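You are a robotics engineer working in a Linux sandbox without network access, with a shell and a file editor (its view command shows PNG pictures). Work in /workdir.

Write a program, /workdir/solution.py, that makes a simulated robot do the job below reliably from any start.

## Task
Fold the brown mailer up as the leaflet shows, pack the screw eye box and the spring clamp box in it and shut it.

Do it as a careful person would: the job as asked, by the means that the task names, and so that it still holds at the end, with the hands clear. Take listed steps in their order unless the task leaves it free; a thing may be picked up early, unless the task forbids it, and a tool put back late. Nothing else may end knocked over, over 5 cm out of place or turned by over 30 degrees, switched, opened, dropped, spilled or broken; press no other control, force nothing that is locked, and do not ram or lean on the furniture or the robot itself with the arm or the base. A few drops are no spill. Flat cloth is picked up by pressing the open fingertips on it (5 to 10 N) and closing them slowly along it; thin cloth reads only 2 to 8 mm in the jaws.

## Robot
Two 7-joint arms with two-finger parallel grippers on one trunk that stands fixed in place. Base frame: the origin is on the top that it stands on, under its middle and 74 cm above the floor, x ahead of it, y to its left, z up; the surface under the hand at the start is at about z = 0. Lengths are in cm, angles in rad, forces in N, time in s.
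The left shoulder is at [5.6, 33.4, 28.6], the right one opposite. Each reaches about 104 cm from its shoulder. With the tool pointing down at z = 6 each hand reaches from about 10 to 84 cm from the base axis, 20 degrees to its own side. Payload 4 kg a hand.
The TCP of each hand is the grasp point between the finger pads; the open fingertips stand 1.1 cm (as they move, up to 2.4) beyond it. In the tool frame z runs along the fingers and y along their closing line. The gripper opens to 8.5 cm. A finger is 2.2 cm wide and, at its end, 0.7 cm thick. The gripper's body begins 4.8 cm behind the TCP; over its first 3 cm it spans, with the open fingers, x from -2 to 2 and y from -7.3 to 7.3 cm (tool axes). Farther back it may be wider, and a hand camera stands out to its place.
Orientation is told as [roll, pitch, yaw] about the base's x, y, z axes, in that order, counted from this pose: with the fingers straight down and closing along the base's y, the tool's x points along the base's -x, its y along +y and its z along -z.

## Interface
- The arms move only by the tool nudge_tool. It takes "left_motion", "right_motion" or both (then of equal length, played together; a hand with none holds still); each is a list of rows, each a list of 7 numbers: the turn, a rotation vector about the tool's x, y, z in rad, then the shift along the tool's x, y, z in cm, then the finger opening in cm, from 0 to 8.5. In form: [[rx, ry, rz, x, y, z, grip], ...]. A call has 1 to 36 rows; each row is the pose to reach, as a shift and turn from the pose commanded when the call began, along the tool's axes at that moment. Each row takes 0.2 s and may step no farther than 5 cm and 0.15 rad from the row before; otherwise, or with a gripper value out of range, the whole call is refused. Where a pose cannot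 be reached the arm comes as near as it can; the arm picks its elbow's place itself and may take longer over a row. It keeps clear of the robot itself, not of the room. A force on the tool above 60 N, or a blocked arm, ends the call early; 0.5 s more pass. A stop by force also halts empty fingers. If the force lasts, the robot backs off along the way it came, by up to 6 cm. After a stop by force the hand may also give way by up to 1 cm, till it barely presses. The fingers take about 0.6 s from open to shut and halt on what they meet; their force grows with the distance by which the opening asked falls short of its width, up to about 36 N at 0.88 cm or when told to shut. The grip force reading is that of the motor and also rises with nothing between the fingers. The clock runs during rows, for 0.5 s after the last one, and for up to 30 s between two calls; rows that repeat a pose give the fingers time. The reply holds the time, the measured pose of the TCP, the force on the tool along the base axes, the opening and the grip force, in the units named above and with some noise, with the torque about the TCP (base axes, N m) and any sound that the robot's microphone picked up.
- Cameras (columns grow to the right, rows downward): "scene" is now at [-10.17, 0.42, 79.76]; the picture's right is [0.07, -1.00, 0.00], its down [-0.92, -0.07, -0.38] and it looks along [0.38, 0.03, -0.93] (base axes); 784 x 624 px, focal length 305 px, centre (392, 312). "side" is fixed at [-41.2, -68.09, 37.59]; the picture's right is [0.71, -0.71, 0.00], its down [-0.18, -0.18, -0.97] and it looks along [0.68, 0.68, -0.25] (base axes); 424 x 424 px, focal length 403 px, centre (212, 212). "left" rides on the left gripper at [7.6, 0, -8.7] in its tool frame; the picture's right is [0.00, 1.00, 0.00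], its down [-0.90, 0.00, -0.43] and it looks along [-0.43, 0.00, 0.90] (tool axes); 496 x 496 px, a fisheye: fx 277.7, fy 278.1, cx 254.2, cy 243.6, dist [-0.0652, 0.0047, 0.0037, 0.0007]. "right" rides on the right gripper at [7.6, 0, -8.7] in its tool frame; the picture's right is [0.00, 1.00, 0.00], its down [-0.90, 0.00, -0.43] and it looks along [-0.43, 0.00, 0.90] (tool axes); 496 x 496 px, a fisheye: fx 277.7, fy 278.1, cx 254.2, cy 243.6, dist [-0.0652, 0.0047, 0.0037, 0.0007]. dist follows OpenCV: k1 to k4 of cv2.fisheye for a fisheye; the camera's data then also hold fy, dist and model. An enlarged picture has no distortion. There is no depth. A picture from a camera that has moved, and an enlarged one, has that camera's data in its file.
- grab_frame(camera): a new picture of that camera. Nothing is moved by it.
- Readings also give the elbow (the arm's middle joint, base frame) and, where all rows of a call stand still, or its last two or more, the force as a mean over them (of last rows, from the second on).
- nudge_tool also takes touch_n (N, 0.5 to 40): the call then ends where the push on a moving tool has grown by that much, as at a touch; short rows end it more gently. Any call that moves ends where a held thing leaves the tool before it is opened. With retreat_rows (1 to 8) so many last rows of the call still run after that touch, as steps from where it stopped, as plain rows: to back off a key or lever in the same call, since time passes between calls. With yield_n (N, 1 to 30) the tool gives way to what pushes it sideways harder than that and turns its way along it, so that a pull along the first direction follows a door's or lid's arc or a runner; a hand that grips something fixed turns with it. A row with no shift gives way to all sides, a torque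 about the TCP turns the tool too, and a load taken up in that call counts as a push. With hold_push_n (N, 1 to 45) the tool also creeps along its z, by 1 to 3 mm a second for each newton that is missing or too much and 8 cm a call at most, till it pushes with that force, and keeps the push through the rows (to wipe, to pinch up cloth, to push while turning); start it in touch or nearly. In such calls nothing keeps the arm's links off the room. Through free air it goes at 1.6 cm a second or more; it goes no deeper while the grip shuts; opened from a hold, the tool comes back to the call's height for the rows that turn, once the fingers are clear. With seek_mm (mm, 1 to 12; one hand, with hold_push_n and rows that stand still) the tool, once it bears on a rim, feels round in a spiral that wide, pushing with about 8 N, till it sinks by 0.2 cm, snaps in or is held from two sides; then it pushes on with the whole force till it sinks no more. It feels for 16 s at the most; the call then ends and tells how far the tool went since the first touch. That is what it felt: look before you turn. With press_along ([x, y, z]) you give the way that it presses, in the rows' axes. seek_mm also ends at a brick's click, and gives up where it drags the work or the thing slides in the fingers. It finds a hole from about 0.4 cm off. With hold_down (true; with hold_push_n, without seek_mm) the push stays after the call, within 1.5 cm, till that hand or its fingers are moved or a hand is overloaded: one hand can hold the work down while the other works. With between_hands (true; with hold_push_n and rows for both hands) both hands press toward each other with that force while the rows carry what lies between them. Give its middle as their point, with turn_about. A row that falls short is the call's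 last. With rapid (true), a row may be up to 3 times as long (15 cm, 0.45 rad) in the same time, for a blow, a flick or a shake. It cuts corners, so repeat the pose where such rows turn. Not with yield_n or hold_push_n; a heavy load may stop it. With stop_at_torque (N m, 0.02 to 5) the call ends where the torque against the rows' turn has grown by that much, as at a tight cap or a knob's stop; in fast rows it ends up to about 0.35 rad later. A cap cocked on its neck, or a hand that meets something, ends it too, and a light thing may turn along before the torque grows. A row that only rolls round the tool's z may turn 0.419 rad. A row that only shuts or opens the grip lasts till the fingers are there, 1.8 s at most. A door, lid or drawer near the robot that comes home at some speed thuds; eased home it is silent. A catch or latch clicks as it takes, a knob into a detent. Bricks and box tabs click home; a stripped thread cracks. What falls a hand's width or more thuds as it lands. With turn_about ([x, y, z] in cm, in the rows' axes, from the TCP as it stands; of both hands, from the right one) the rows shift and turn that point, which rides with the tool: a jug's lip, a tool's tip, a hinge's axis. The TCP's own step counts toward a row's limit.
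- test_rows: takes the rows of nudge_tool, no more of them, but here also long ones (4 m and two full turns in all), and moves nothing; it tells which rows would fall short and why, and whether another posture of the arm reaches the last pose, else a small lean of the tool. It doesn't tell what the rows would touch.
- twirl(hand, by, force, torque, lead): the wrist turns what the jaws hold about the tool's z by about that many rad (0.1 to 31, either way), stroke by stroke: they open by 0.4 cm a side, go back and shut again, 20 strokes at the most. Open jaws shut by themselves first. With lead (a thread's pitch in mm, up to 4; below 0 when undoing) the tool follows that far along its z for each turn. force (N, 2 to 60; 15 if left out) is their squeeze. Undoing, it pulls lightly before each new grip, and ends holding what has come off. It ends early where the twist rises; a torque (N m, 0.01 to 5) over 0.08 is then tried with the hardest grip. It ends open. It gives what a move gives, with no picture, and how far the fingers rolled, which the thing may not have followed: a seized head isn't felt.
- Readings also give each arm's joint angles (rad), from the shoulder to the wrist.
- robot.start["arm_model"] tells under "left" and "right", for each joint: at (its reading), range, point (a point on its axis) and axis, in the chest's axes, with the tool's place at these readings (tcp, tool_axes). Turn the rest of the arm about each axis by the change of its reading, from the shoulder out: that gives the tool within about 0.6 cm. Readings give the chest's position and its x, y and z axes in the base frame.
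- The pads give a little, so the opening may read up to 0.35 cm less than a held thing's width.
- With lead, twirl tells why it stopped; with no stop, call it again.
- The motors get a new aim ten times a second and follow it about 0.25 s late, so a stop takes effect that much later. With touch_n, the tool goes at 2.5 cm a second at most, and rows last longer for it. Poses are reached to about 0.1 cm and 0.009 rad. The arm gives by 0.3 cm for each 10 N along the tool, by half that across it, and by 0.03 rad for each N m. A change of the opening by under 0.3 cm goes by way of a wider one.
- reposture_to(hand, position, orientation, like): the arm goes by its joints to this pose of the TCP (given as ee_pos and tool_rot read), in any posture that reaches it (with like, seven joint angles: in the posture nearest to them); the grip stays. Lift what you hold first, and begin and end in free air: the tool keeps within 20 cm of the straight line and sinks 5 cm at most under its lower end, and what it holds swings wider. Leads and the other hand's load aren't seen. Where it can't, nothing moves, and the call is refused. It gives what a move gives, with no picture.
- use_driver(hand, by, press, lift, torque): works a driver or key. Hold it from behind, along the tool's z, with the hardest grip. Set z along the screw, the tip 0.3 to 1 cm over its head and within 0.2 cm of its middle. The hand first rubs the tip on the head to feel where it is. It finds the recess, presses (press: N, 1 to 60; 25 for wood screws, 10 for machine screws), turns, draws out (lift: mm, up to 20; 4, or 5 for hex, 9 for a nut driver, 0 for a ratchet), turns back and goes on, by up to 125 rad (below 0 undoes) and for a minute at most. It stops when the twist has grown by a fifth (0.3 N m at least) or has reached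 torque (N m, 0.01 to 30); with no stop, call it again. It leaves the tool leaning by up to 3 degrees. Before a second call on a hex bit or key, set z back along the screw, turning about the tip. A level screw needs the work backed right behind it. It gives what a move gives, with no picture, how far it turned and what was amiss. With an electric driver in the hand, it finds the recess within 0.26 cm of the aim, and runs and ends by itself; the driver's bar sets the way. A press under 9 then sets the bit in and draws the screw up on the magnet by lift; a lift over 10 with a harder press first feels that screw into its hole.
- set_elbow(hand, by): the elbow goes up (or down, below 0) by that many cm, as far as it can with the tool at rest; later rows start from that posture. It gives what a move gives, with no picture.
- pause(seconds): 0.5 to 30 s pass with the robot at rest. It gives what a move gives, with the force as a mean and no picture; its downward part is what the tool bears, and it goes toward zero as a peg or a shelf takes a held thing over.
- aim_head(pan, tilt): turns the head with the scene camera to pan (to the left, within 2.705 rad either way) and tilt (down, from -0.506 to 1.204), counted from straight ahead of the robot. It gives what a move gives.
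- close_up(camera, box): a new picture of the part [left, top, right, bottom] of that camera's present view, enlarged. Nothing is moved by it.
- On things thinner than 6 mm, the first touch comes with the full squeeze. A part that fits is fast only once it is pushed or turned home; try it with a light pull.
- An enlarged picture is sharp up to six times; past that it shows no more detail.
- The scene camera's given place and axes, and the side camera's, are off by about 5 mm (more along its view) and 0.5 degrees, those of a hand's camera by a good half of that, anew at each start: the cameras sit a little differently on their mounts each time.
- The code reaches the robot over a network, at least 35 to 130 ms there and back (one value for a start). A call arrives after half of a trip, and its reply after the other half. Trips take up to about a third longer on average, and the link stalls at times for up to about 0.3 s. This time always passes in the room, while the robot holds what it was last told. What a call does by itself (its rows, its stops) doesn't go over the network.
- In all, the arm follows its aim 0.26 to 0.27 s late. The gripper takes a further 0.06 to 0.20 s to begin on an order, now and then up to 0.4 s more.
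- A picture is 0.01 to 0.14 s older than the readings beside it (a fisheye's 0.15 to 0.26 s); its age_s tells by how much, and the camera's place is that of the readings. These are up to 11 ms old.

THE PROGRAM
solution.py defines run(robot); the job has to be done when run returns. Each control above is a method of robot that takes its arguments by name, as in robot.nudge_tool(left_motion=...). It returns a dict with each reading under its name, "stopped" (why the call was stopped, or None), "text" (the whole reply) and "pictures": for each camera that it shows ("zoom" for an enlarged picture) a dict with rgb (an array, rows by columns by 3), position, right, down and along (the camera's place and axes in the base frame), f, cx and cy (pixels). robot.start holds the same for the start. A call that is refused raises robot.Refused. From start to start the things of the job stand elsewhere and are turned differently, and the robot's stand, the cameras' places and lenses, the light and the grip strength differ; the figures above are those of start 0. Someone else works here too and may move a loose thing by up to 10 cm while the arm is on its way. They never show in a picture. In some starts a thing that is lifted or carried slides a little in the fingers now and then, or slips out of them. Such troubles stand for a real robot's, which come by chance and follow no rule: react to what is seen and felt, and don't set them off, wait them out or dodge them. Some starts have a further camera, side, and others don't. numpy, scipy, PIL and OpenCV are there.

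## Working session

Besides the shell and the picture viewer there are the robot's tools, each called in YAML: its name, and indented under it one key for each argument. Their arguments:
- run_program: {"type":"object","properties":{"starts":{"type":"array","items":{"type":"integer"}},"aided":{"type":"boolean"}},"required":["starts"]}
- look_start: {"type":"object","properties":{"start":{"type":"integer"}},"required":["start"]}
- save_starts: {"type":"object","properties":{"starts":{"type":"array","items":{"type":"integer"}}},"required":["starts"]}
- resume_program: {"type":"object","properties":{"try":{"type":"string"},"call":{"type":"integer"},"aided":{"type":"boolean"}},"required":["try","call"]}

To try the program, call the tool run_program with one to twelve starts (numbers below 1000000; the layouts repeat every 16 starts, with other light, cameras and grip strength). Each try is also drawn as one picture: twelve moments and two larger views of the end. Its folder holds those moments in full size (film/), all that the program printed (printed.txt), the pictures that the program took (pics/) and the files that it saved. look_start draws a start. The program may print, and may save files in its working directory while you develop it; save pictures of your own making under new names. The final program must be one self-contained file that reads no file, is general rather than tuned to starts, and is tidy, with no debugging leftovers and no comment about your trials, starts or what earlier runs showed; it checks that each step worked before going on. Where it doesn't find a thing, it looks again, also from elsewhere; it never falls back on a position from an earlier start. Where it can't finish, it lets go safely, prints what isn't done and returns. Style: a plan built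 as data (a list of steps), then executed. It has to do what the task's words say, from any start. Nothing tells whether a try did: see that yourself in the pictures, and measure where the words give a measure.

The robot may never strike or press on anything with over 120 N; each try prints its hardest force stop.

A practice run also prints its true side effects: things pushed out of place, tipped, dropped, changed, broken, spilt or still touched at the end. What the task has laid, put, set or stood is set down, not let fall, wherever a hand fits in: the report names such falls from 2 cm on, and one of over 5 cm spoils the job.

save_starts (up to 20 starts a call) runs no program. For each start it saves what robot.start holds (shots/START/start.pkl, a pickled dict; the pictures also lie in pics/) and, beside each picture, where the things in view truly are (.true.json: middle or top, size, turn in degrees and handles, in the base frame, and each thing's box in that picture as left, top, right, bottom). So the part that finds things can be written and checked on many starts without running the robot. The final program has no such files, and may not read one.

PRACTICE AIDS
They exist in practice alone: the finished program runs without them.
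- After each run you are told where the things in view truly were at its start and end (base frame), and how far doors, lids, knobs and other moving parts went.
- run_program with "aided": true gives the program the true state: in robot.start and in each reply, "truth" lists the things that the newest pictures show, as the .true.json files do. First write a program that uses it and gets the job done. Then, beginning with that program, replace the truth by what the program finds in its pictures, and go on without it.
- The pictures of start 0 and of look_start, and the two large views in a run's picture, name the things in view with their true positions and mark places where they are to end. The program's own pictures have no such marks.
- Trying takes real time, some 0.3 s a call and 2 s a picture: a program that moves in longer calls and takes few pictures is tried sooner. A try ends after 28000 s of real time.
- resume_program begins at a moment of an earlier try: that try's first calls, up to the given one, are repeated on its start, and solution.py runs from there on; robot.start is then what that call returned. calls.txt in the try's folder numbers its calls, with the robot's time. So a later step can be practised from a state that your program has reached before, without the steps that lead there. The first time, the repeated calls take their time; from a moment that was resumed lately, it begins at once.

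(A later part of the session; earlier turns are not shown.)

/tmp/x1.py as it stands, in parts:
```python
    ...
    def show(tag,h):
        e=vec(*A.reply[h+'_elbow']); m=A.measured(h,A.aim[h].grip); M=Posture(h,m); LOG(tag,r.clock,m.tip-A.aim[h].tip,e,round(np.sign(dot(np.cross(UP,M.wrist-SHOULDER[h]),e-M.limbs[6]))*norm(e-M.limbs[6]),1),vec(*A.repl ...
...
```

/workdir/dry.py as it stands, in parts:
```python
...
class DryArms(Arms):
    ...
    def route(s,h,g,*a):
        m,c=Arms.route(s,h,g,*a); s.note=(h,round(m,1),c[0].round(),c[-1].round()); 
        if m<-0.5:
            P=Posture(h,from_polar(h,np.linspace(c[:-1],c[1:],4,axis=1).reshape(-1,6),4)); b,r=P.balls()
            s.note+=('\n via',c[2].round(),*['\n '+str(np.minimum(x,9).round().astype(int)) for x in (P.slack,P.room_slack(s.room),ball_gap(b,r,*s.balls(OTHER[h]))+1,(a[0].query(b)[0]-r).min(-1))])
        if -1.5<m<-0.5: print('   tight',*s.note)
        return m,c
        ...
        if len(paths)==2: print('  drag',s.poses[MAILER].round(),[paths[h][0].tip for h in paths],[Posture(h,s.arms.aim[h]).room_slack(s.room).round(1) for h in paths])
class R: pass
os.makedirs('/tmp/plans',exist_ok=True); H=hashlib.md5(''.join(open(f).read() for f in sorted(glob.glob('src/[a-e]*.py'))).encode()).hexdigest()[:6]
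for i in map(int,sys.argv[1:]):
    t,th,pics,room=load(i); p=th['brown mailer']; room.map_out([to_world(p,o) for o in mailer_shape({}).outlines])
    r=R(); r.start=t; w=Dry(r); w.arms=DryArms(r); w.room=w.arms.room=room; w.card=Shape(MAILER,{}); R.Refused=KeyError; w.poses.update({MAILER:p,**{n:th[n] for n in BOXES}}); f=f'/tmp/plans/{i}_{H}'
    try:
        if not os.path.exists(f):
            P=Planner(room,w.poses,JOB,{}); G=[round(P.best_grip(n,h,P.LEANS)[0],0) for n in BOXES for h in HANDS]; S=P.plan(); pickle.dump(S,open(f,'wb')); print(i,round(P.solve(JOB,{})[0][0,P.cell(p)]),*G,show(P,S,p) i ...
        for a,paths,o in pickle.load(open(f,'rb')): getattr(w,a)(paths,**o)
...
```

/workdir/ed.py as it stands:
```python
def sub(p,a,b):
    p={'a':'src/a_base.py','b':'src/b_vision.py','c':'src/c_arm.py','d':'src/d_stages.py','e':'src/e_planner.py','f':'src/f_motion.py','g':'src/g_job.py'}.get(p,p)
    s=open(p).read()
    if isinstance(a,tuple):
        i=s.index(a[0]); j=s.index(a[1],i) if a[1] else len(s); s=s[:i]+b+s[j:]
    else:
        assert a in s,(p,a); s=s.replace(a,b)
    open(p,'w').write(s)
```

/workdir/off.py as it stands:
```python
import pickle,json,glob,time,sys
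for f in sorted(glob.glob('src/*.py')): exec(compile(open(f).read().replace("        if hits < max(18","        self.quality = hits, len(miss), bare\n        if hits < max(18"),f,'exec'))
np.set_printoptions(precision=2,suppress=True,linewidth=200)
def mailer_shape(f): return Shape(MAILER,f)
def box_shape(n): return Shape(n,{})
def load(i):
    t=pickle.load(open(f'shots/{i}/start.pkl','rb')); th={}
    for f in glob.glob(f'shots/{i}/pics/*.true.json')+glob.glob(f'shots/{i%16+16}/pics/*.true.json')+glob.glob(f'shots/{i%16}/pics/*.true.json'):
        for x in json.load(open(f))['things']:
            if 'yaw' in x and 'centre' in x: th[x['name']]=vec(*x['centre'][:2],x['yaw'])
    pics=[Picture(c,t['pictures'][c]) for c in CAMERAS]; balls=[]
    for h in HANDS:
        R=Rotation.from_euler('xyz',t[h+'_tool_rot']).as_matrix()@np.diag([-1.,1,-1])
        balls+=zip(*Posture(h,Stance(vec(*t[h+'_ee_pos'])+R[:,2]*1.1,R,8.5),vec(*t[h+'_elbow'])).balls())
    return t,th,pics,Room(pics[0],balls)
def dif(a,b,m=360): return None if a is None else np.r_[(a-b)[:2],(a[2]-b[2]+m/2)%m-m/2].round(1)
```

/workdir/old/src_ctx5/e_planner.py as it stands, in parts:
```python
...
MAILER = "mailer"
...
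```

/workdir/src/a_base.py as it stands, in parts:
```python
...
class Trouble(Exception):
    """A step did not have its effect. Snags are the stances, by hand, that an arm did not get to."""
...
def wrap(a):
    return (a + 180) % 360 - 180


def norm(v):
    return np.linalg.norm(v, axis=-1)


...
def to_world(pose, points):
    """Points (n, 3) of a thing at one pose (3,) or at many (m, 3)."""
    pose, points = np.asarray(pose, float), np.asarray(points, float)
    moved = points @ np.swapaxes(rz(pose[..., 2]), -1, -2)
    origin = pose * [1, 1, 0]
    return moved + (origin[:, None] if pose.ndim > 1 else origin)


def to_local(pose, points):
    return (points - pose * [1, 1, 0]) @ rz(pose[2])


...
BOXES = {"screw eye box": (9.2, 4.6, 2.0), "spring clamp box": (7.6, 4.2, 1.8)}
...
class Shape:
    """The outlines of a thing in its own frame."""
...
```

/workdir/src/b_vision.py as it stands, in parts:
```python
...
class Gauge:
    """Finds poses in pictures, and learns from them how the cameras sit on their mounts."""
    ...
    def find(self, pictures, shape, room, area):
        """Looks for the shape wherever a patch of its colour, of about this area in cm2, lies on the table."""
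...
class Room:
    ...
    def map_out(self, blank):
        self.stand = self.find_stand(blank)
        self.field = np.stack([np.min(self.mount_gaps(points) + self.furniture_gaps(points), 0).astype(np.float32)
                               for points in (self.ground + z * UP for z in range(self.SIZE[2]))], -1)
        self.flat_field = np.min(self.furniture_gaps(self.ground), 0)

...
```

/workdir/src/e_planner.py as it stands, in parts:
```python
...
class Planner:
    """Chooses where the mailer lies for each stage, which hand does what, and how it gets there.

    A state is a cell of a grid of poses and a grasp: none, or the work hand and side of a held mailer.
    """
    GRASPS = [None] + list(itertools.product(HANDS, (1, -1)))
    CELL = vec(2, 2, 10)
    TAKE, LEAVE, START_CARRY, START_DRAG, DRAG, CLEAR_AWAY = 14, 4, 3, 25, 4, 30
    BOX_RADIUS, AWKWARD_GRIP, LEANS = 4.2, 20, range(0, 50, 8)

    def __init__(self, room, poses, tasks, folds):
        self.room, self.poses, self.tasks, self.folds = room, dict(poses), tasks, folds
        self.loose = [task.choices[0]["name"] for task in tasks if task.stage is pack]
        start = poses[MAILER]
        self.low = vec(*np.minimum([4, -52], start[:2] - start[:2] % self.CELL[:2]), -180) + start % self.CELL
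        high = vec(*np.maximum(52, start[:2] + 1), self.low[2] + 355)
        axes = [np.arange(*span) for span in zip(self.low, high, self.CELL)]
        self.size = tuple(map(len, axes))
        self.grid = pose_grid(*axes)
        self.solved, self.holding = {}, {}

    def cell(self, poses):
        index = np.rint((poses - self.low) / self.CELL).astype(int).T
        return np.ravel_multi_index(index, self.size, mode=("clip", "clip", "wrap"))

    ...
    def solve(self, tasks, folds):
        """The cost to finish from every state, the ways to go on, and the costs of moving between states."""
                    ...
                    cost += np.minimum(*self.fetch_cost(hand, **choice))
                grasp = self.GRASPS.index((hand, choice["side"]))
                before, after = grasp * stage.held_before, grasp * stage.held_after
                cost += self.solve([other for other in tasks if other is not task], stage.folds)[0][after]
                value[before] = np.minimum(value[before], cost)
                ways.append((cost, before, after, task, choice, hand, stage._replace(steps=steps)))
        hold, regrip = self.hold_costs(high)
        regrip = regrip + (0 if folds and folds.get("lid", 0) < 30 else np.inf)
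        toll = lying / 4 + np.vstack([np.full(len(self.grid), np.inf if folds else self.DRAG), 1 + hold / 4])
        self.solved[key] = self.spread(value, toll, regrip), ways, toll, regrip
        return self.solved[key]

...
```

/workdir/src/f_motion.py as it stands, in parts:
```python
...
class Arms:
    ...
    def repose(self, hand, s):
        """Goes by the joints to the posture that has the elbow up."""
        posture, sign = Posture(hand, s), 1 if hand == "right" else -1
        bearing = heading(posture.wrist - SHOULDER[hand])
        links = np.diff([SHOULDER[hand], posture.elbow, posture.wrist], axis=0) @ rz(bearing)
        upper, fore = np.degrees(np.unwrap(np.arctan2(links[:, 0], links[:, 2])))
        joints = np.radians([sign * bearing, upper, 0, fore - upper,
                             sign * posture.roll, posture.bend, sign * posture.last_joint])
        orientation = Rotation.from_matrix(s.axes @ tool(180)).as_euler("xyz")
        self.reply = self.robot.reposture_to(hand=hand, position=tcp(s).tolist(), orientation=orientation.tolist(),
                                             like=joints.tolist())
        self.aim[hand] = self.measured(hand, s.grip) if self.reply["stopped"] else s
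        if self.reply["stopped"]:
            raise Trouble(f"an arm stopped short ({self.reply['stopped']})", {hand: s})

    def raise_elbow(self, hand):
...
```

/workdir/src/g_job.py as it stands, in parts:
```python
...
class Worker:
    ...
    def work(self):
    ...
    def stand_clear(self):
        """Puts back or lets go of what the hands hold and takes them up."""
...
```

```bash
cd /workdir && cat src/d_stages.py | sed -n 1,235p; cat dev.py; cat ln sm
```

```text
# ---------------------------------------------------------------- the job as steps
#
# A stage is written for a "work" hand on the mailer's +u side and a "hold" hand on its -u side.
# cast() mirrors it where needed and gives the two roles to the left and the right hand.

Step = namedtuple("Step", "action paths options")
Stage = namedtuple("Stage", "steps folds sweep held_before held_after")
Task = namedtuple("Task", "rank name stage choices")


def step(action, work=(), hold=(), **options):
    paths = {"work": work, "hold": hold}
    return Step(action, {role: [p] if isinstance(p, Stance) else p for role, p in paths.items() if p}, options)


def cast(steps, work_hand, side=1):
    hands = {"work": work_hand, "hold": OTHER[work_hand]}
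    return [Step(action, {hands[role]: [mirrored(s, side) for s in path] for role, path in paths.items()}, options)
            for action, paths, options in steps]


def above(s, z):
    return shifted(s, UP * (z - s.tip[2]))


def opened(s, grip):
    return shifted(s, grip=grip)


def card_points(*states):
    """Points on the card as its creases go through these states."""
    between = [{name: a.get(name, 0) * (1 - t) + b[name] * t for name in b}
               for a, b in zip(states, states[1:]) for t in (0.2, 0.45, 0.7)]
    points = np.vstack([Shape(MAILER, folds).cloud for folds in (*states, *between)])
    points = points[np.argsort(-norm(points))]
    return points[np.unique(np.rint(points / 3), axis=0, return_index=True)[1]]


def rolled_points(points, side, pivot, angle):
    about = vec(-side * pivot, 0, 0)
    return about + (points - about) @ ry(side * angle)


def wall_grip(high=False):
    """The pinch on the front wall by which the mailer is held and carried; high, it clears the contents."""
    return stance((-5.5, -5.4, 3 if high else 1.4), tool(180))


def rolled_grip(pivot, angle):
    return swung(wall_grip(), ry(-angle), vec(-pivot, 0, 0))


def take_wall(high, angle):
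    """The closing fingers follow the wall from this angle to upright."""
    def astride(a, play):
        low, top = grip.tip[2] * cos(a), 5.4 * cos(a)
        return shifted(grip, (0, -(low + top) / 2, grip.tip[2] * (sin(a) - 1)), grip=max(top - low + play, 1))

    grip = wall_grip(high)
    wide = shifted(astride(angle, 0), (0, -1.5 + 2 * cos(angle), 0), grip=7.5)
    closing = [astride(a, 0.3) for a in np.arange(angle, 90, 8)] + [shifted(grip, 0.3 * UP)] * 3
    return [step("reach", hold=above(wide, 9)),
            step("look"),
            step("move", hold=[above(wide, 9), wide, astride(angle, 2), *closing, grip]),
            step("take", hold=grip)]


def leave_wall(high):
    grip = wall_grip(high)
    wide = shifted(grip, (0, -1.5, 0), grip=5)
    return [step("move", hold=[opened(grip, 1.3)] * 4 + [wide, above(wide, 9)]), step("leave")]


def front_wall(folds, side, lean):
    """One stroke pries the wall's edge off the table by friction, a second gets under it."""
    def pad(angle, radius, lift=0.0, u=-2.5, tilt=6):
        edge = vec(u, -5.4 - radius * cos(angle), lift + radius * sin(angle))
        return stance(edge + rx(tilt) @ vec(0, 1.75, 0), tool(180, 0, -tilt), 3.5)

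    floor, grip = stance((1.8, 3, CARD + 1.1 * sin(lean)), tool(0, lean), 6.5), wall_grip()
    steps = [
        step("reach", work=above(floor, 4), hold=pad(0, 6.3, 4)),
        step("look"),
        step("move", work=above(floor, 1.5), hold=pad(0, 6.3, 0.8)),
        step("press", work=floor, push=(0, -6, -35)),
        step("press", hold=pad(0, 6.1), push=(0, 0, -2.5)),
        step("find_edge", hold=pad(0, 5.3), push=(0, 13.5, -3)),
        step("move", hold=[pad(a, 5.3 + 0.3 * sin(a)) for a in range(4, 45, 4)], pace=1, bearing=True),
        step("move", hold=[pad(35, 5), pad(25, 6.5), pad(0, 6.3, 0.8, tilt=12), pad(0, 6.3, 0.2, -5.5, 17)]
             + [pad(a, 4.6, -1.1, -5.5, 17) for a in range(15, 86, 10)], pace=1.5),
        step("move", hold=[shifted(grip, (0, 0.6, 0), grip=3), opened(grip, 1.2), grip, grip], pace=1.5),
        step("move", work=above(floor, 9)),
        step("take", hold=grip),
    ]
    return Stage(steps, {**folds, "front": 48}, card_points(folds, {**folds, "front": 90}), False, True)


def back_wall(folds, side):
    """The blank is rolled till a wing stands clear; lifted by that wing, floor and back wall rise in turn."""
    def pad(floor, wall, depth=1.8, push=0.2):
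        slope = floor + wall
        lean, grip = np.interp(slope, [7, 25, 45, 80], [23, 18, 18, 4]), np.interp(slope, [20, 60], [8.5, 5])
        edge = vec(10.2, -5.4 - push, 0.15) + rx(floor) @ vec(0, 10.8, 0) + rx(slope) @ vec(0, 14.8, 0)
        return stance(edge - rx(-lean) @ vec(0, grip / 2, depth), tool(0, 0, lean), grip)

    pivot, roll = 18, 9
    near = pad(7, 0, 2.6, -1.5)
    after = {**folds, "front": 79, "back": 9, "floor": 7, "lid": 1, ("wing", 1): 1, ("wing", -1): 1}
    steps = [
        step("reach", work=above(near, 9)),
        step("look"),
        step("move", work=above(near, 9), hold=rolled_grip(pivot, roll)),
        step("move", work=[near, pad(7, 0, 2.6, 0.4)], pace=1.5),
        step("move", work=[pad(12, 0, 2.2, 0.3), pad(18, 0)], hold=[rolled_grip(pivot, 5), wall_grip()], pace=2),
        step("move", work=[pad(25, 0), pad(32, 3), pad(38, 6, 2, 0.1)]
             + [pad(43, a, 2.2, 0) for a in (13, 20, 28, 36, 44, 50, 56)], pace=2),
        step("wait", seconds=1.5),
        step("move", work=[pad(43, 35, 2.2, 0), pad(30, 27, 2, -0.5), pad(15, 22, 2, -1), pad(0, 20, 1.5, -2),
                           above(pad(0, 20, 1.5, -2), 14)], pace=3),
        step("see_folded", folds=after, crease="back", least=4.5),
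    ]
    lifted = [vec(0, -5.4, 0) + (card_points({**folds, "front": 90 + a, "back": a}) + [0, 5.4, 0]) @ rx(-a)
              for a in (12, 28, 45)]
    sweep = np.vstack(lifted + [rolled_points(card_points(folds), side, pivot, roll)])
    return Stage(steps, after, sweep, True, True)


def creases(folds, side):
    """Both walls are pressed far over, so that they spring back to upright and no farther."""
    def behind(wall, angle, radius, u=3.0, lean=0):
        v = 5.4 + radius * cos(angle) + 0.15 * sin(angle) + np.interp(angle, [90, 135], [1.25, 0.65])
        return stance((u, wall * v, 0.15 + radius * sin(angle) - 0.15 * cos(angle) + 1.1 * sin(lean)), tool(0, lean))

    def under_flap(angle, gap=0.0):
        """The fingers lie aslant under the flap's side edge, close to the lid."""
        edge = vec(7.7 + gap, 5.4, 0.15) + rx(angle) @ vec(0, np.interp(angle, [16, 50], [17.6, 16.3]), -0.15)
        return stance(edge + (0, 1.25 * sin(angle), 0) + ry(35) @ vec(1.1, 0, -2.4), tool(0, 35))

    far_side = stance((-19, 0, CARD + 0.1), tool(180, -7), 7.6)
    ears_bent = {(ear, s): angle for ear, angle in (("front ear", -11), ("back ear", -27)) for s in (1, -1)}
    flat = {**folds, "floor": 0}
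    after = {**flat, "front": 87, "back": 88, **ears_bent}
    steps = [
        step("reach", work=above(under_flap(11.5, 2.5), 7), hold=above(far_side, 4)),
        step("look"),
        step("move", work=under_flap(11.5, 2.5), hold=above(far_side, 1.3)),
        step("press", hold=far_side, push=(0, 0, -30)),
        step("move", work=[under_flap(11.5), under_flap(16, -0.2)], pace=1.2),
        step("move", work=[under_flap(a, -0.3) for a in range(24, 88, 9)]
             + [behind(1, a, 13.3, 6.8, 35) for a in (97, 108, 120)] + [behind(1, 128, 12.5, 5, 20)], pace=2),
        step("move", work=[behind(1, 132, 10), behind(1, 134, 6)], pace=2),
        step("move", work=[behind(1, a, 6) for a in (141, 148, 155, 161)], pace=0.4),
        step("move", work=behind(1, 165, 6), pace=0.04),
        step("wait", seconds=2.5),
        step("move", work=[behind(1, 134, 6), behind(1, 131, 12)]
             + [behind(1, a, 17.5) for a in (126, 112, 100, 88, 74)]
             + [stance((3, v, z), tool(0)) for v, z in ((12, 23), (-12.5, 23), (-12.5, 0.8), (-11, 1.6), (-9.2, 2.8))]
             + [behind(-1, a, np.interp(a, [90, 130], [3.5, 4.6])) for a in (90, 105, 120, 134)], pace=3.5),
        step("move", work=[behind(-1, a, 4.6) for a in (144, 154, 164)], pace=0.4),
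        step("wait", seconds=2),
        step("move", work=[behind(-1, a, 4.4) for a in (130, 110, 90, 70)] + [stance((3, -9, 9), tool(0))], pace=3),
        step("move", hold=above(far_side, 9)),
        step("see_folded", folds=after, crease="back", least=68),
    ]
    sweep = card_points(flat, {**flat, "back": 90}, {**flat, "back": 160})
    return Stage(steps, after, sweep, False, False)


def ears(folds, side):
    """The back ear is drawn round under the wing by an open finger, the front ear pushed by the shut ones.
    Each is then pinched where it should stand."""
    back = [stance(tip, tool(*angles), grip) for tip, angles, grip in (
        ((17.6, 7.8, 1.7), (30, 19, 6), 8.5), ((14.4, 6.9, 1.7), (32, 25, 6), 8.5),
        ((15.2, 4.6, 1.3), (30, 20, 6), 8.5), ((13.9, 1.3, 1.3), (10, 18, 4), 8),
        ((11.6, 0.4, 1.4), (-18, 18, -2), 6), ((9.6, 0.5, 1.6), (-50, 12, -11), 4.5),
        ((7.2, 1.4, 1.5), (-85, 7, -16), 4), ((5, 1.7, 1.3), (-90, 6, -17), 4),
        ((3.6, 3.05, 1.2), (-90, 6, -22), 4))]
    front = [stance((u, v, 2.4), tool(-90, 8)) for u, v in (
        (13.2, -9), (13.9, -6.6), (13.5, -4.6), (12.2, -2.8), (10.4, -1.4), (8.6, -1.2), (7.2, -1.9), (6.3, -2.95))]

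    def feel_ear(v, lean, then):
        pinch = stance((9, v, 2.4), tool(-90, 4, lean))
        wide = opened(pinch, 3.5)
        return [step("move", work=[above(wide, 7), wide, opened(pinch, 1), pinch, pinch], pace=3),
                step("feel", work=pinch, what="ear"),
                step("move", work=[opened(pinch, 2)] * 3 + [above(opened(pinch, 2), 7), *then])]

    steps = [
        step("reach", work=above(back[0], 8)),
        step("press", hold=wall_grip(), push=(0, 0, -13)),
        step("look"),
        step("move", work=[above(back[0], 8)] + back, pace=2),
        step("wait", seconds=1.5),
        step("move", work=[back[-2], back[-3], shifted(back[-3], (0, -1, 5.4))]),
        *feel_ear(1.7, -14, [above(front[0], 7), front[0]]),
        step("move", work=front[1:], pace=1.5),
        step("wait", seconds=1.5),
        step("move", work=[*front[:-5:-1], above(front[-4], 7)]),
        *feel_ear(-2, 0, []),
        step("move", work=above(front[-4], 9), hold=wall_grip()),
    ]
    after = {**folds, ("front ear", side): 87, ("back ear", side): 87}
    return Stage(steps, after, card_points(folds), True, True)


def side_wall(folds, side):
    """The back wall is pushed upright by its wing, lest its ear jam the roll. The mailer is then tipped
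    to get under the side wall's edge, and that wall is raised, rolled in, pinched and pressed home."""
    def ramp(u, z, lean=25, gap=0.0):
        axes = tool(-90, lean, -5)
        return stance(vec(u, -0.4, z) + 2.3 * axes[:, 2] + ry(lean) @ vec(1.25 + gap, 0, 0), axes)

    def raised(angle):
        edge = ry(-angle) @ vec(11.3, 0, -0.15)
        return ramp(9.3 + edge[0], 0.25 + edge[2], np.interp(angle, [30, 80], [25, 0]))

    def astride(inner, z, grip):
        return stance((inner + grip / 2, -0.9, z), tool(-90, 0, -7), grip)

    pivot = 9.4 if ("outer", -side) in folds else 20.6
    roll = np.degrees(np.arcsin(6 / (20.6 + pivot)))
    near, pinch, top = ramp(20.3, 5.4, gap=1.2), astride(8.95, 2.4, 0), stance((8.9, 0.5, 6.05), tool(-90, 0, -12))
    righting = [stance((u, v, 12), tool(-90, 10))
                for u, v in ((16.5, 10), (11.8, 11.5), (11.8, 5.9), (11.8, 8), (17, 7.5))]
    steps = [
        step("reach", work=righting[0]),
        step("look"),
        step("move", work=righting + [shifted(near, (1, 0, 4))], pace=2),
        step("move", work=[shifted(near, (1, 0, 2)), near], hold=rolled_grip(pivot, roll), pace=2),
        step("move", work=ramp(20.3, 5.4)),
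        step("move", work=[ramp(19.9, 5.5), raised(30)], hold=[rolled_grip(pivot, roll / 2), wall_grip()]),
        step("move", work=[raised(a) for a in (45, 60, 75, 90)], pace=2.5),
        step("move", work=[astride(8.3, 9.2, 0), astride(6.3, 8.2, 0), astride(4.8, 6.7, 0)], pace=2),
        step("move", work=astride(5.3, 6.6, 5.8), pace=0.5),


# ======== dev layer
import pickle, traceback, time, sys
np.set_printoptions(precision=2, suppress=True, linewidth=200)
def LOG(*a):
    with open("log.txt", "a") as f: print(*a, file=f)
class Spy:
    def __init__(s, robot):
        s.r, s.start, s.Refused, s.n, s.T, s.clock = robot, robot.start, robot.Refused, 0, {}, 0
        s.note(robot.start)
    def note(s, rep):
        s.clock = rep.get("clock", s.clock)
        for t in rep.get("truth") or ():
            k = t["name"].replace("brown mailer ", ""); s.T[k] = t
            if "mailer" not in t["name"] and k not in BOXES and "centre" in t:
                c = s.__dict__.setdefault("C", {}).setdefault(k, t["centre"])
                if 0.15 < norm(np.subtract(c, t["centre"])) < 30: LOG("   MOVED", s.n, k, np.subtract(t["centre"], c)); s.C[k] = t["centre"]
    def __getattr__(s, name):
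        def call(**kw):
            try: rep = getattr(s.r, name)(**kw)
            except s.Refused as e: LOG("   REFUSED", s.n, name, e); raise
            s.n += 1; s.note(rep)
            if name in ("nudge_tool", "reposture_to", "set_elbow"):
                for l in rep["text"].split("\n"):
                    if not l.startswith(("clock", "left_", "right_", "chest", "head pan", "left joints", "right joints", "stops so far", "touch", "hardest press")): LOG("   !", s.n, l[:200])
                with open("q.txt", "a") as f:
                    for h in HANDS: print(int(h == "left"), *rep[h + "_ee_pos"], *rep[h + "_tool_rot"], *rep[h + "_joint angles"], *rep[h + "_elbow"], s.n, file=f)
            return rep
        return call
    def pose(s, name):
        t = s.T.get("brown mailer" if name == MAILER else name)
        return vec(*t["centre"][:2], t.get("yaw", 0)) if t else np.full(3, np.nan)
    def angles(s):
        return " ".join("".join(w[0] for w in k.split()).upper() + f"={t['now']:.0f}" for k, t in sorted(s.T.items()) if abs(t.get("now", 0) - s.__dict__.setdefault("A", {}).get(k, 0)) > 2.5 and not s.A.update({k: t["now"]}))
def spy_on(action):
    plain = getattr(Worker, action)
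    def wrapped(w, paths, *a, **kw):
        r = w.robot
        try: return plain(w, paths, *a, **kw)
        except Trouble as e:
            if not hasattr(e, "told"):
                e.told = 1; LOG("TROUBLE", r.n, w.tasks[0].name if w.tasks else "", action, e); w.troubles = getattr(w, "troubles", 0) + 1
                if w.troubles > MAX_TROUBLES: raise KeyboardInterrupt
            raise
        finally:
            f = kw.get("frame") or kw.get("name") or MAILER; true = r.pose(f); P = true if true[0] == true[0] else w.poses[f]; o = []
            for h in paths or ():
                m = w.arms.measured(h, w.arms.aim[h].grip)
                o.append(f"{h[0].upper()}{to_local(P, m.tip).round(1)} F{(w.arms.force(h) @ rz(P[2])).round().astype(int)} g{w.arms.width(h):.1f}" + (f" gf{w.arms.reply[h + '_gripper_force']:.0f}" if h in w.holds else ""))
            d = w.poses[f] - true; d = np.r_[((d * [1, 1, 0]) @ rz(P[2]))[:2], wrap(d[2]) if f == MAILER else wrap(2 * d[2]) / 2].round(1)
            if action not in ("feel", "leave", "park", "find_edge") or sys.exc_info()[0]: LOG(f"#{r.n} t{r.clock:.0f} {action}", kw["task"].name if action == "finish" else "", *o, f"err{d}" if action in ("look", "drag", "carry") or abs(d * [1, 1, .25]).max() > 0.45 else "", r.angles(), "%d/%d,%.2f" % w.gauge.quality if action in ("look", "see_folded", "set_down", "see_packed") else "")
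            if action in ("finish", "take", "drag", "carry"):
                pickle.dump(dict(tasks=[t.name for t in w.tasks], folds=w.folds, poses=w.poses, errors=w.gauge.errors, spread=w.gauge.spread,
                                 holds={h: (x.name, tuple(x.grip), x.pose) for h, x in w.holds.items()}, room=(w.room.sides, w.room.walls, w.room.stand)), open(f"state{r.n}.pkl", "wb"))
            if action == "finish" and kw["task"].rank >= LAST_RANK and (not w.tasks or w.tasks[0].rank > LAST_RANK) and LAST_RANK < 10: raise KeyboardInterrupt
    setattr(Worker, action, wrapped)
for _a in "look find_edge meet_flap reach park move press wait feel listen take leave finish carry drag set_down see_packed see_folded go_astride feel_down".split(): spy_on(_a)
def ABBR(c): return {"floor": "fl", "front": "FW", "back": "BW", "lid": "L", "flap": "TF"}.get(c) or "LR"[c[1] > 0] + {"front ear": "FE", "back ear": "BE", "wing": "LW", "outer": "OW", "top": "WT", "inner": "IW"}[c[0]]
_pictures, _sight = Worker.pictures, Worker.sight
def _p(w, cams=CAMERAS): w.k = getattr(w, "k", 0) + 1; return [p for p in _pictures(w) if p.camera in cams]
def _s(w, shape, pics):
    r = w.robot; T = {"".join(x[0] for x in k.split()).upper(): t["now"] for k, t in r.T.items() if "now" in t}
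    pickle.dump(dict(k=getattr(w, "k", 0), name=shape.name, folds=shape.folds, last=w.poses.get(shape.name), true=r.pose(shape.name), T=T, errors=w.gauge.errors, spread=w.gauge.spread), open(f"look{r.n}{'' if shape.name == MAILER else shape.name[:2]}.pkl", "wb"))
    f = _sight(w, shape, pics)
    if not f: LOG("   unseen", r.n, shape.name, getattr(w.gauge, "quality", ""))
    elif f[1].folds:
        bad = [f"{ABBR(c)} {a:.0f}/{T[ABBR(c)]:.0f}" for c, a in f[1].folds.items() if abs(a - T.get(ABBR(c), a)) > 9]
        if bad: LOG("   seen/true", *bad)
    return f
Worker.pictures, Worker.sight = _p, _s
if STATE:
    import base64
    S = pickle.loads(base64.b64decode(STATE))
    def _survey(w):
        r = w.room = w.arms.room = Room.__new__(Room); r.snags = []; r.ground = np.moveaxis(np.indices((*r.SIZE[:2], 1))[..., 0], 0, -1) + r.LOW
        r.sides, r.walls, st = S["room"]; r.find_stand = lambda b: st[0] if isinstance(st, tuple) else st; r.map_out(None)
        w.tasks = [t for t in JOB if t.name in S["tasks"] or (t.rank > 8 and "shut the lid" in S["tasks"])]; w.folds, w.poses, w.gauge.errors, w.gauge.spread = S["folds"], S["poses"], S["errors"], S["spread"]
        w.holds = {h: Hold(n, Stance(*g), p) for h, (n, g, p) in S["holds"].items()}; w.card = Shape(MAILER, w.folds)
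    def _resume(w): _survey(w); w.stand_clear(); w.take_stock()
    Worker.survey = _resume
_run = run
def run(robot):
    r = Spy(robot)
    try: _run(r)
    except KeyboardInterrupt: pass
    except Exception: LOG(traceback.format_exc()); print("CRASH")
    r.A = {}; LOG("END", r.n, r.clock, round(time.process_time()), r.angles())
#!/bin/bash
# ./ln RUN START FROM TO : log lines of calls FROM..TO
awk -v a=$3 -v b=$4 '{if (match($0,/^#[0-9]+/)) n=substr($0,2,RLENGTH-1)+0; if (n>=a && n<=b) print}' runs/$1_start$2/log.txt | grep -v " wait " | sed -E 's/ +/ /g; s/\[ /[/g; s/ \]/]/g; s/\. / /g; s/\.\]/]/g; s/ F\[-?[01] -?[01] -?[01]\]//g; s/ t[0-9]+ / /; s/ move / /; s/ g0.0//g' | cut -c1-${5:-200}
#!/bin/bash
# ./sm RUN : troubles, stops and end state of every start of a run
for d in runs/$1_start*; do echo "== $d"; grep -a "TROUBLE\|MOVED\|END\|unseen\|Error\|REFUSED\|stopped" $d/log.txt | grep -v "left the tool\|as much as was asked" | cut -c1-${2:-170}; done
```

View /workdir/runs/075_start500012/film.png

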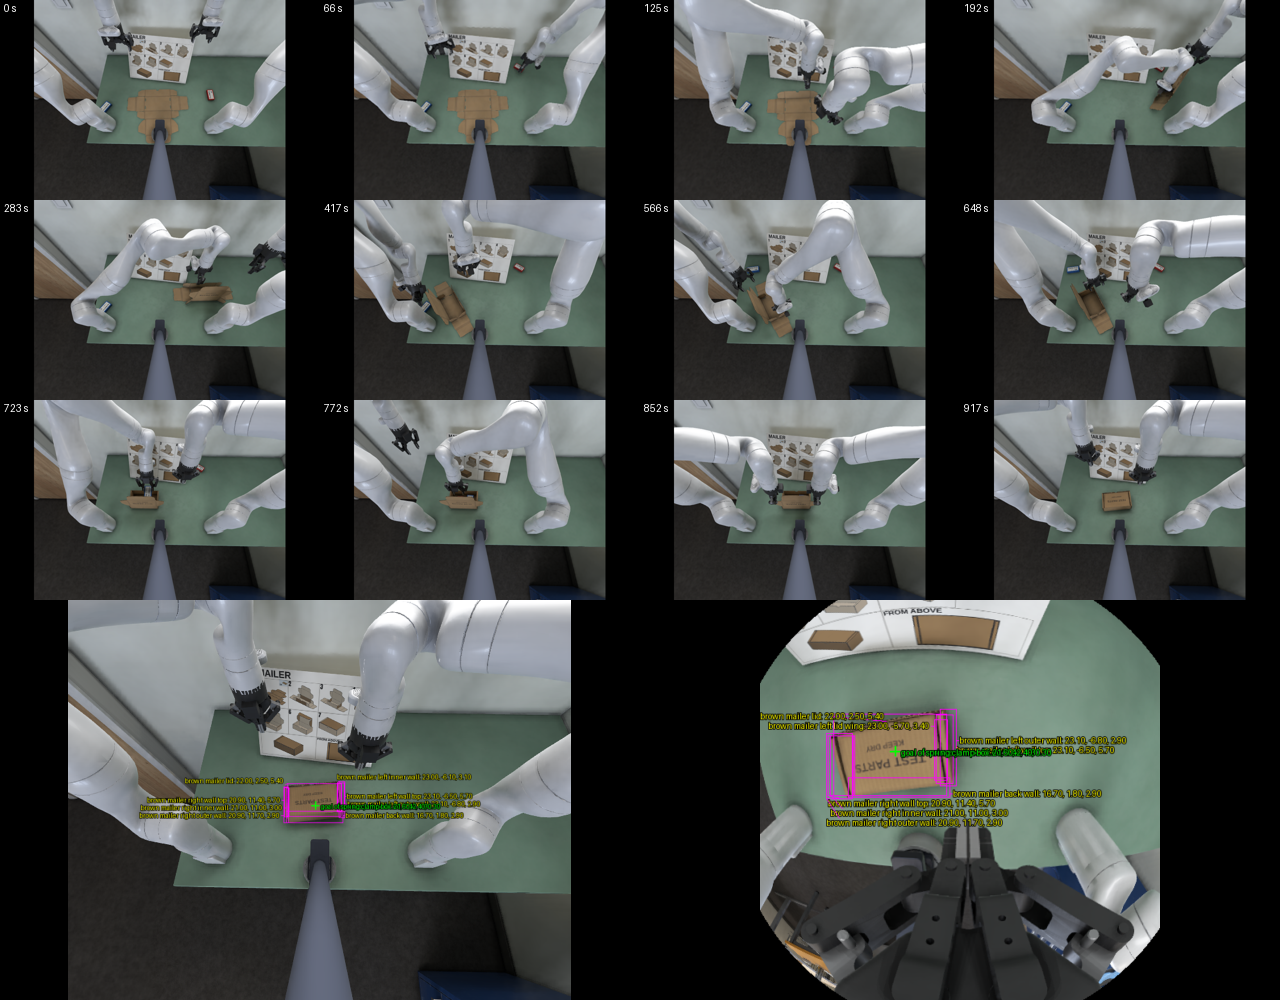

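```bash
cd /workdir && cat ed.py && python3 - <<'E'
import re
def rep(f,a,b):
    s=open(f).read(); assert s.count(a)==1,(f,a,s.count(a)); open(f,'w').write(s.replace(a,b))
rep('src/e_planner.py',"""        self.solved, self.holding = {}, {}
""","""        # However tight its place looks, the mailer lies there and can be moved out of it.
        self.toll_limit = np.where(norm(wrap(self.grid - start) / self.CELL) < 1.5, self.SQUEEZE_OUT, np.inf)
        self.solved, self.holding = {}, {}
""")
rep('src/e_planner.py',"TAKE, LEAVE, START_CARRY, START_DRAG, DRAG, CLEAR_AWAY = 14, 4, 3, 25, 4, 30","TAKE, LEAVE, START_CARRY, START_DRAG, DRAG, CLEAR_AWAY, SQUEEZE_OUT = 14, 4, 3, 25, 4, 30, 150")
rep('src/e_planner.py',"""        toll = lying / 4 + np.vstack([np.full(len(self.grid), np.inf if folds else self.DRAG), 1 + hold / 4])
""","""        toll = np.vstack([np.full(len(self.grid), np.inf if folds else self.DRAG), 1 + hold / 4])
        toll += np.minimum(lying / 4, self.toll_limit)
""")
rep('src/f_motion.py',"""        if self.reply["stopped"]:
            raise Trouble(f"an arm stopped short ({self.reply['stopped']})", {hand: s})
""","""        if "left the tool" in self.reply["text"]:
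            self.repose(hand, s)
        elif self.reply["stopped"]:
            raise Trouble(f"an arm stopped short ({self.reply['stopped']})", {hand: s})
""")
rep('dry.py',"t,th,pics,room=load(i); p=th['brown mailer']; room.map_out([to_world(p,o) for o in mailer_shape({}).outlines])",
"""t,th,pics,room=load(i); g=Gauge(); seen={n:g.find(pics,Shape(n,{}),room,900 if n==MAILER else 40) for n in (MAILER,*BOXES)}; th[MAILER]=th['brown mailer']
    for n,x in seen.items():
        if x is not None:
            d=dif(x[0],th[n],360 if n==MAILER else 180); th[n]=x[0]
            if abs(d*[1,1,.2]).max()>1.6: print(i,'  OFF',n,d)
        elif n==MAILER: print(i,'  unseen',n)
    p=th[MAILER]; room.map_out([to_world(p,o) for o in mailer_shape({}).outlines])""")
E
V=1 ./dr 500015 15
```

```text
def sub(p,a,b):
    p={'a':'src/a_base.py','b':'src/b_vision.py','c':'src/c_arm.py','d':'src/d_stages.py','e':'src/e_planner.py','f':'src/f_motion.py','g':'src/g_job.py'}.get(p,p)
    s=open(p).read()
    if isinstance(a,tuple):
        i=s.index(a[0]); j=s.index(a[1],i) if a[1] else len(s); s=s[:i]+b+s[j:]
    else:
        assert a in s,(p,a); s=s.replace(a,b)
    open(p,'w').write(s)
15 820 4.0 6.0 2.0 4.0 Rscr Lspr DRAG(17,3,55) L+ fron >>(31,31,35) R- back crea[Lroom0.3] R- >>(27,27,35) ears >(21,21,25) L+ >>>>>(25,-36,85) ears side >(19,-8,85) R- >(25,-8,85) side >(19,-8,85) Rscr pack Lspr pack L- >>>>>(17,-14,-44) flap >>>>>(19,0,85) wing[Rj70.3] shut[Rroom0.7]
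15 TROUBLE raise the front wall reach an arm's way is blocked right 4.8 [-60.  50.  25. -46.   0.  -0.] [-60.  50.  25. -46.   0.  -0.]
500015 1110 4.0 7.0 2.0 4.0 Lspr DRAG(19,6,105) L+ fron >(17,6,95) L- >>(19,-31,135) L+ >(29,-33,145) back >(29,-39,145) R- >(29,-39,125) crea R- >(23,-35,85) L+ >(23,-37,85) ears[Rnear1.2] >>(19,18,35) R- >>(23,24,45) ears >>>(21,20,45) side >>(19,18,35) L+ >>>(27,16,85) side >>>(19,8,95) Rscr pack Lspr pack R+ >>>>(17,14,-134) flap >>>>>(19,-1,85) wing[Lroom0.8,Rj70.4,Rroom1.0] shut[Lroom0.5]
500015 ok 659.0 s
```

save_starts:
  starts: [320,321,322,323,324,325,326,327,328,329,330,331,332,333,334,335,336,337,338,339]

```text
shots/320: start.pkl, pics/000_scene.true.json, pics/000_right.true.json, pics/000_left.true.json, pics/000_side.true.json
shots/321: start.pkl, pics/000_scene.true.json, pics/000_right.true.json, pics/000_left.true.json, pics/000_side.true.json
shots/322: start.pkl, pics/000_scene.true.json, pics/000_right.true.json, pics/000_left.true.json, pics/000_side.true.json
shots/323: start.pkl, pics/000_scene.true.json, pics/000_right.true.json, pics/000_left.true.json, pics/000_side.true.json
shots/324: start.pkl, pics/000_scene.true.json, pics/000_right.true.json, pics/000_left.true.json, pics/000_side.true.json
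shots/325: start.pkl, pics/000_scene.true.json, pics/000_right.true.json, pics/000_left.true.json, pics/000_side.true.json
shots/326: start.pkl, pics/000_scene.true.json, pics/000_right.true.json, pics/000_left.true.json, pics/000_side.true.json
shots/327: start.pkl, pics/000_scene.true.json, pics/000_right.true.json, pics/000_left.true.json, pics/000_side.true.json
shots/328: start.pkl, pics/000_scene.true.json, pics/000_right.true.json, pics/000_left.true.json, pics/000_side.true.json
shots/329: start.pkl, pics/000_scene.true.json, pics/000_right.true.json, pics/000_left.true.json, pics/000_side.true.json
shots/330: start.pkl, pics/000_scene.true.json, pics/000_right.true.json, pics/000_left.true.json, pics/000_side.true.json
shots/331: start.pkl, pics/000_scene.true.json, pics/000_right.true.json, pics/000_left.true.json, pics/000_side.true.json
shots/332: start.pkl, pics/000_scene.true.json, pics/000_right.true.json, pics/000_left.true.json, pics/000_side.true.json
shots/333: start.pkl, pics/000_scene.true.json, pics/000_right.true.json, pics/000_left.true.json, pics/000_side.true.json
shots/334: start.pkl, pics/000_scene.true.json, pics/000_right.true.json, pics/000_left.true.json, pics/000_side.true.json
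shots/335: start.pkl, pics/000_scene.true.json, pics/000_right.true.json, pics/000_left.true.json, pics/000_side.true.json
shots/336: start.pkl, pics/000_scene.true.json, pics/000_right.true.json, pics/000_left.true.json, pics/000_side.true.json
shots/337: start.pkl, pics/000_scene.true.json, pics/000_right.true.json, pics/000_left.true.json, pics/000_side.true.json
shots/338: start.pkl, pics/000_scene.true.json, pics/000_right.true.json, pics/000_left.true.json, pics/000_side.true.json
shots/339: start.pkl, pics/000_scene.true.json, pics/000_right.true.json, pics/000_left.true.json, pics/000_side.true.json
```

save_starts:
  starts: [340,341,342,343,344,345,346,347,348,349,350,351,352,353,354,355,356,357,358,359]

```text
shots/340: start.pkl, pics/000_scene.true.json, pics/000_right.true.json, pics/000_left.true.json, pics/000_side.true.json
shots/341: start.pkl, pics/000_scene.true.json, pics/000_right.true.json, pics/000_left.true.json, pics/000_side.true.json
shots/342: start.pkl, pics/000_scene.true.json, pics/000_right.true.json, pics/000_left.true.json, pics/000_side.true.json
shots/343: start.pkl, pics/000_scene.true.json, pics/000_right.true.json, pics/000_left.true.json, pics/000_side.true.json
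shots/344: start.pkl, pics/000_scene.true.json, pics/000_right.true.json, pics/000_left.true.json, pics/000_side.true.json
shots/345: start.pkl, pics/000_scene.true.json, pics/000_right.true.json, pics/000_left.true.json, pics/000_side.true.json
shots/346: start.pkl, pics/000_scene.true.json, pics/000_right.true.json, pics/000_left.true.json, pics/000_side.true.json
shots/347: start.pkl, pics/000_scene.true.json, pics/000_right.true.json, pics/000_left.true.json, pics/000_side.true.json
shots/348: start.pkl, pics/000_scene.true.json, pics/000_right.true.json, pics/000_left.true.json, pics/000_side.true.json
shots/349: start.pkl, pics/000_scene.true.json, pics/000_right.true.json, pics/000_left.true.json, pics/000_side.true.json
shots/350: start.pkl, pics/000_scene.true.json, pics/000_right.true.json, pics/000_left.true.json, pics/000_side.true.json
shots/351: start.pkl, pics/000_scene.true.json, pics/000_right.true.json, pics/000_left.true.json, pics/000_side.true.json
shots/352: start.pkl, pics/000_scene.true.json, pics/000_right.true.json, pics/000_left.true.json, pics/000_side.true.json
shots/353: start.pkl, pics/000_scene.true.json, pics/000_right.true.json, pics/000_left.true.json, pics/000_side.true.json
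shots/354: start.pkl, pics/000_scene.true.json, pics/000_right.true.json, pics/000_left.true.json, pics/000_side.true.json
shots/355: start.pkl, pics/000_scene.true.json, pics/000_right.true.json, pics/000_left.true.json, pics/000_side.true.json
shots/356: start.pkl, pics/000_scene.true.json, pics/000_right.true.json, pics/000_left.true.json, pics/000_side.true.json
shots/357: start.pkl, pics/000_scene.true.json, pics/000_right.true.json, pics/000_left.true.json, pics/000_side.true.json
shots/358: start.pkl, pics/000_scene.true.json, pics/000_right.true.json, pics/000_left.true.json, pics/000_side.true.json
shots/359: start.pkl, pics/000_scene.true.json, pics/000_right.true.json, pics/000_left.true.json, pics/000_side.true.json
```

save_starts:
  starts: [360,361,362,363,364,365,366,367,368,369,370,371,372,373,374,375,376,377,378,379]

```text
shots/360: start.pkl, pics/000_scene.true.json, pics/000_right.true.json, pics/000_left.true.json, pics/000_side.true.json
shots/361: start.pkl, pics/000_scene.true.json, pics/000_right.true.json, pics/000_left.true.json, pics/000_side.true.json
shots/362: start.pkl, pics/000_scene.true.json, pics/000_right.true.json, pics/000_left.true.json, pics/000_side.true.json
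shots/363: start.pkl, pics/000_scene.true.json, pics/000_right.true.json, pics/000_left.true.json, pics/000_side.true.json
shots/364: start.pkl, pics/000_scene.true.json, pics/000_right.true.json, pics/000_left.true.json, pics/000_side.true.json
shots/365: start.pkl, pics/000_scene.true.json, pics/000_right.true.json, pics/000_left.true.json, pics/000_side.true.json
shots/366: start.pkl, pics/000_scene.true.json, pics/000_right.true.json, pics/000_left.true.json, pics/000_side.true.json
shots/367: start.pkl, pics/000_scene.true.json, pics/000_right.true.json, pics/000_left.true.json, pics/000_side.true.json
shots/368: start.pkl, pics/000_scene.true.json, pics/000_right.true.json, pics/000_left.true.json, pics/000_side.true.json
shots/369: start.pkl, pics/000_scene.true.json, pics/000_right.true.json, pics/000_left.true.json, pics/000_side.true.json
shots/370: start.pkl, pics/000_scene.true.json, pics/000_right.true.json, pics/000_left.true.json, pics/000_side.true.json
shots/371: start.pkl, pics/000_scene.true.json, pics/000_right.true.json, pics/000_left.true.json, pics/000_side.true.json
shots/372: start.pkl, pics/000_scene.true.json, pics/000_right.true.json, pics/000_left.true.json, pics/000_side.true.json
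shots/373: start.pkl, pics/000_scene.true.json, pics/000_right.true.json, pics/000_left.true.json, pics/000_side.true.json
shots/374: start.pkl, pics/000_scene.true.json, pics/000_right.true.json, pics/000_left.true.json, pics/000_side.true.json
shots/375: start.pkl, pics/000_scene.true.json, pics/000_right.true.json, pics/000_left.true.json, pics/000_side.true.json
shots/376: start.pkl, pics/000_scene.true.json, pics/000_right.true.json, pics/000_left.true.json, pics/000_side.true.json
shots/377: start.pkl, pics/000_scene.true.json, pics/000_right.true.json, pics/000_left.true.json, pics/000_side.true.json
shots/378: start.pkl, pics/000_scene.true.json, pics/000_right.true.json, pics/000_left.true.json, pics/000_side.true.json
shots/379: start.pkl, pics/000_scene.true.json, pics/000_right.true.json, pics/000_left.true.json, pics/000_side.true.json
```

save_starts:
  starts: [380,381,382,383,384,385,386,387,388,389,390,391,392,393,394,395,396,397,398,399]

```text
shots/380: start.pkl, pics/000_scene.true.json, pics/000_right.true.json, pics/000_left.true.json, pics/000_side.true.json
shots/381: start.pkl, pics/000_scene.true.json, pics/000_right.true.json, pics/000_left.true.json, pics/000_side.true.json
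shots/382: start.pkl, pics/000_scene.true.json, pics/000_right.true.json, pics/000_left.true.json, pics/000_side.true.json
shots/383: start.pkl, pics/000_scene.true.json, pics/000_right.true.json, pics/000_left.true.json, pics/000_side.true.json
shots/384: start.pkl, pics/000_scene.true.json, pics/000_right.true.json, pics/000_left.true.json, pics/000_side.true.json
shots/385: start.pkl, pics/000_scene.true.json, pics/000_right.true.json, pics/000_left.true.json, pics/000_side.true.json
shots/386: start.pkl, pics/000_scene.true.json, pics/000_right.true.json, pics/000_left.true.json, pics/000_side.true.json
shots/387: start.pkl, pics/000_scene.true.json, pics/000_right.true.json, pics/000_left.true.json, pics/000_side.true.json
shots/388: start.pkl, pics/000_scene.true.json, pics/000_right.true.json, pics/000_left.true.json, pics/000_side.true.json
shots/389: start.pkl, pics/000_scene.true.json, pics/000_right.true.json, pics/000_left.true.json, pics/000_side.true.json
shots/390: start.pkl, pics/000_scene.true.json, pics/000_right.true.json, pics/000_left.true.json, pics/000_side.true.json
shots/391: start.pkl, pics/000_scene.true.json, pics/000_right.true.json, pics/000_left.true.json, pics/000_side.true.json
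shots/392: start.pkl, pics/000_scene.true.json, pics/000_right.true.json, pics/000_left.true.json, pics/000_side.true.json
shots/393: start.pkl, pics/000_scene.true.json, pics/000_right.true.json, pics/000_left.true.json, pics/000_side.true.json
shots/394: start.pkl, pics/000_scene.true.json, pics/000_right.true.json, pics/000_left.true.json, pics/000_side.true.json
shots/395: start.pkl, pics/000_scene.true.json, pics/000_right.true.json, pics/000_left.true.json, pics/000_side.true.json
shots/396: start.pkl, pics/000_scene.true.json, pics/000_right.true.json, pics/000_left.true.json, pics/000_side.true.json
shots/397: start.pkl, pics/000_scene.true.json, pics/000_right.true.json, pics/000_left.true.json, pics/000_side.true.json
shots/398: start.pkl, pics/000_scene.true.json, pics/000_right.true.json, pics/000_left.true.json, pics/000_side.true.json
shots/399: start.pkl, pics/000_scene.true.json, pics/000_right.true.json, pics/000_left.true.json, pics/000_side.true.json
```

```bash
cd /workdir && python3 - <<'E'
s=open('dry.py').read()
i=s.index("    try:\n        if not os.path.exists(f)")
s=s[:i]+'''    w.survey=w.take_stock=lambda:None; t0=time.time(); notes=[]; lf=th.get('leaflet')
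    if lf is not None and room.stand is not None:
        e=np.r_[to_local(room.stand,lf*[1,1,0])[:2]-[0,9.8],wrap(lf[2]-room.stand[2])]
        if abs(e*[.6,1,.4]).max()>1.6: notes.append(f'STAND {e}')
    elif lf is not None: notes.append('NOSTAND')
    def plan(P,_p=PLAN):
        S=_p(P); notes.append(str(np.round(P.solve(P.tasks,P.folds)[0][0,P.cell(P.poses[MAILER])])) if P.solved else 'draw')
        if os.environ.get('V'): print(show(P,S,P.poses[MAILER]))
        return S
    Planner.plan=plan
    try: w.work(); w.stand_clear(); print(i,i%16,'ok' if not w.tasks else 'UNDONE',int(w.arms.rows//5),'s',len(room.walls),'walls',*notes,flush=True)
    except Trouble as e: print(i,i%16,'FAIL',w.tasks[:1] and w.tasks[0].name,e,*notes,flush=True)
'''
s=s.replace("class R: pass","class R: pass\nPLAN=Planner.plan").replace("if -1.5<m<-0.5: print('   tight',*s.note)","if m<-0.5 and os.environ.get('V'): print('   tight',*s.note)")
open('dry2.py','w').write(s)
E
cat > dr2 <<'E'
#!/bin/bash
export OMP_NUM_THREADS=1 OPENBLAS_NUM_THREADS=1; echo "$@" | xargs -n1 -P2 sh -c 'timeout 400 python3 dry2.py $0 2>&1 | grep -v "^  drag" | uniq -c | sed -E "s/^ +1 //" | tail -${T:-12}'
E
chmod +x dr2; ./dr2 15 $(seq 320 399) > /tmp/dr2_a.txt
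```

```text
Still running in the background as job /tmp/bash_jobs.1000/e4fed6776656 (pid 16455).
```

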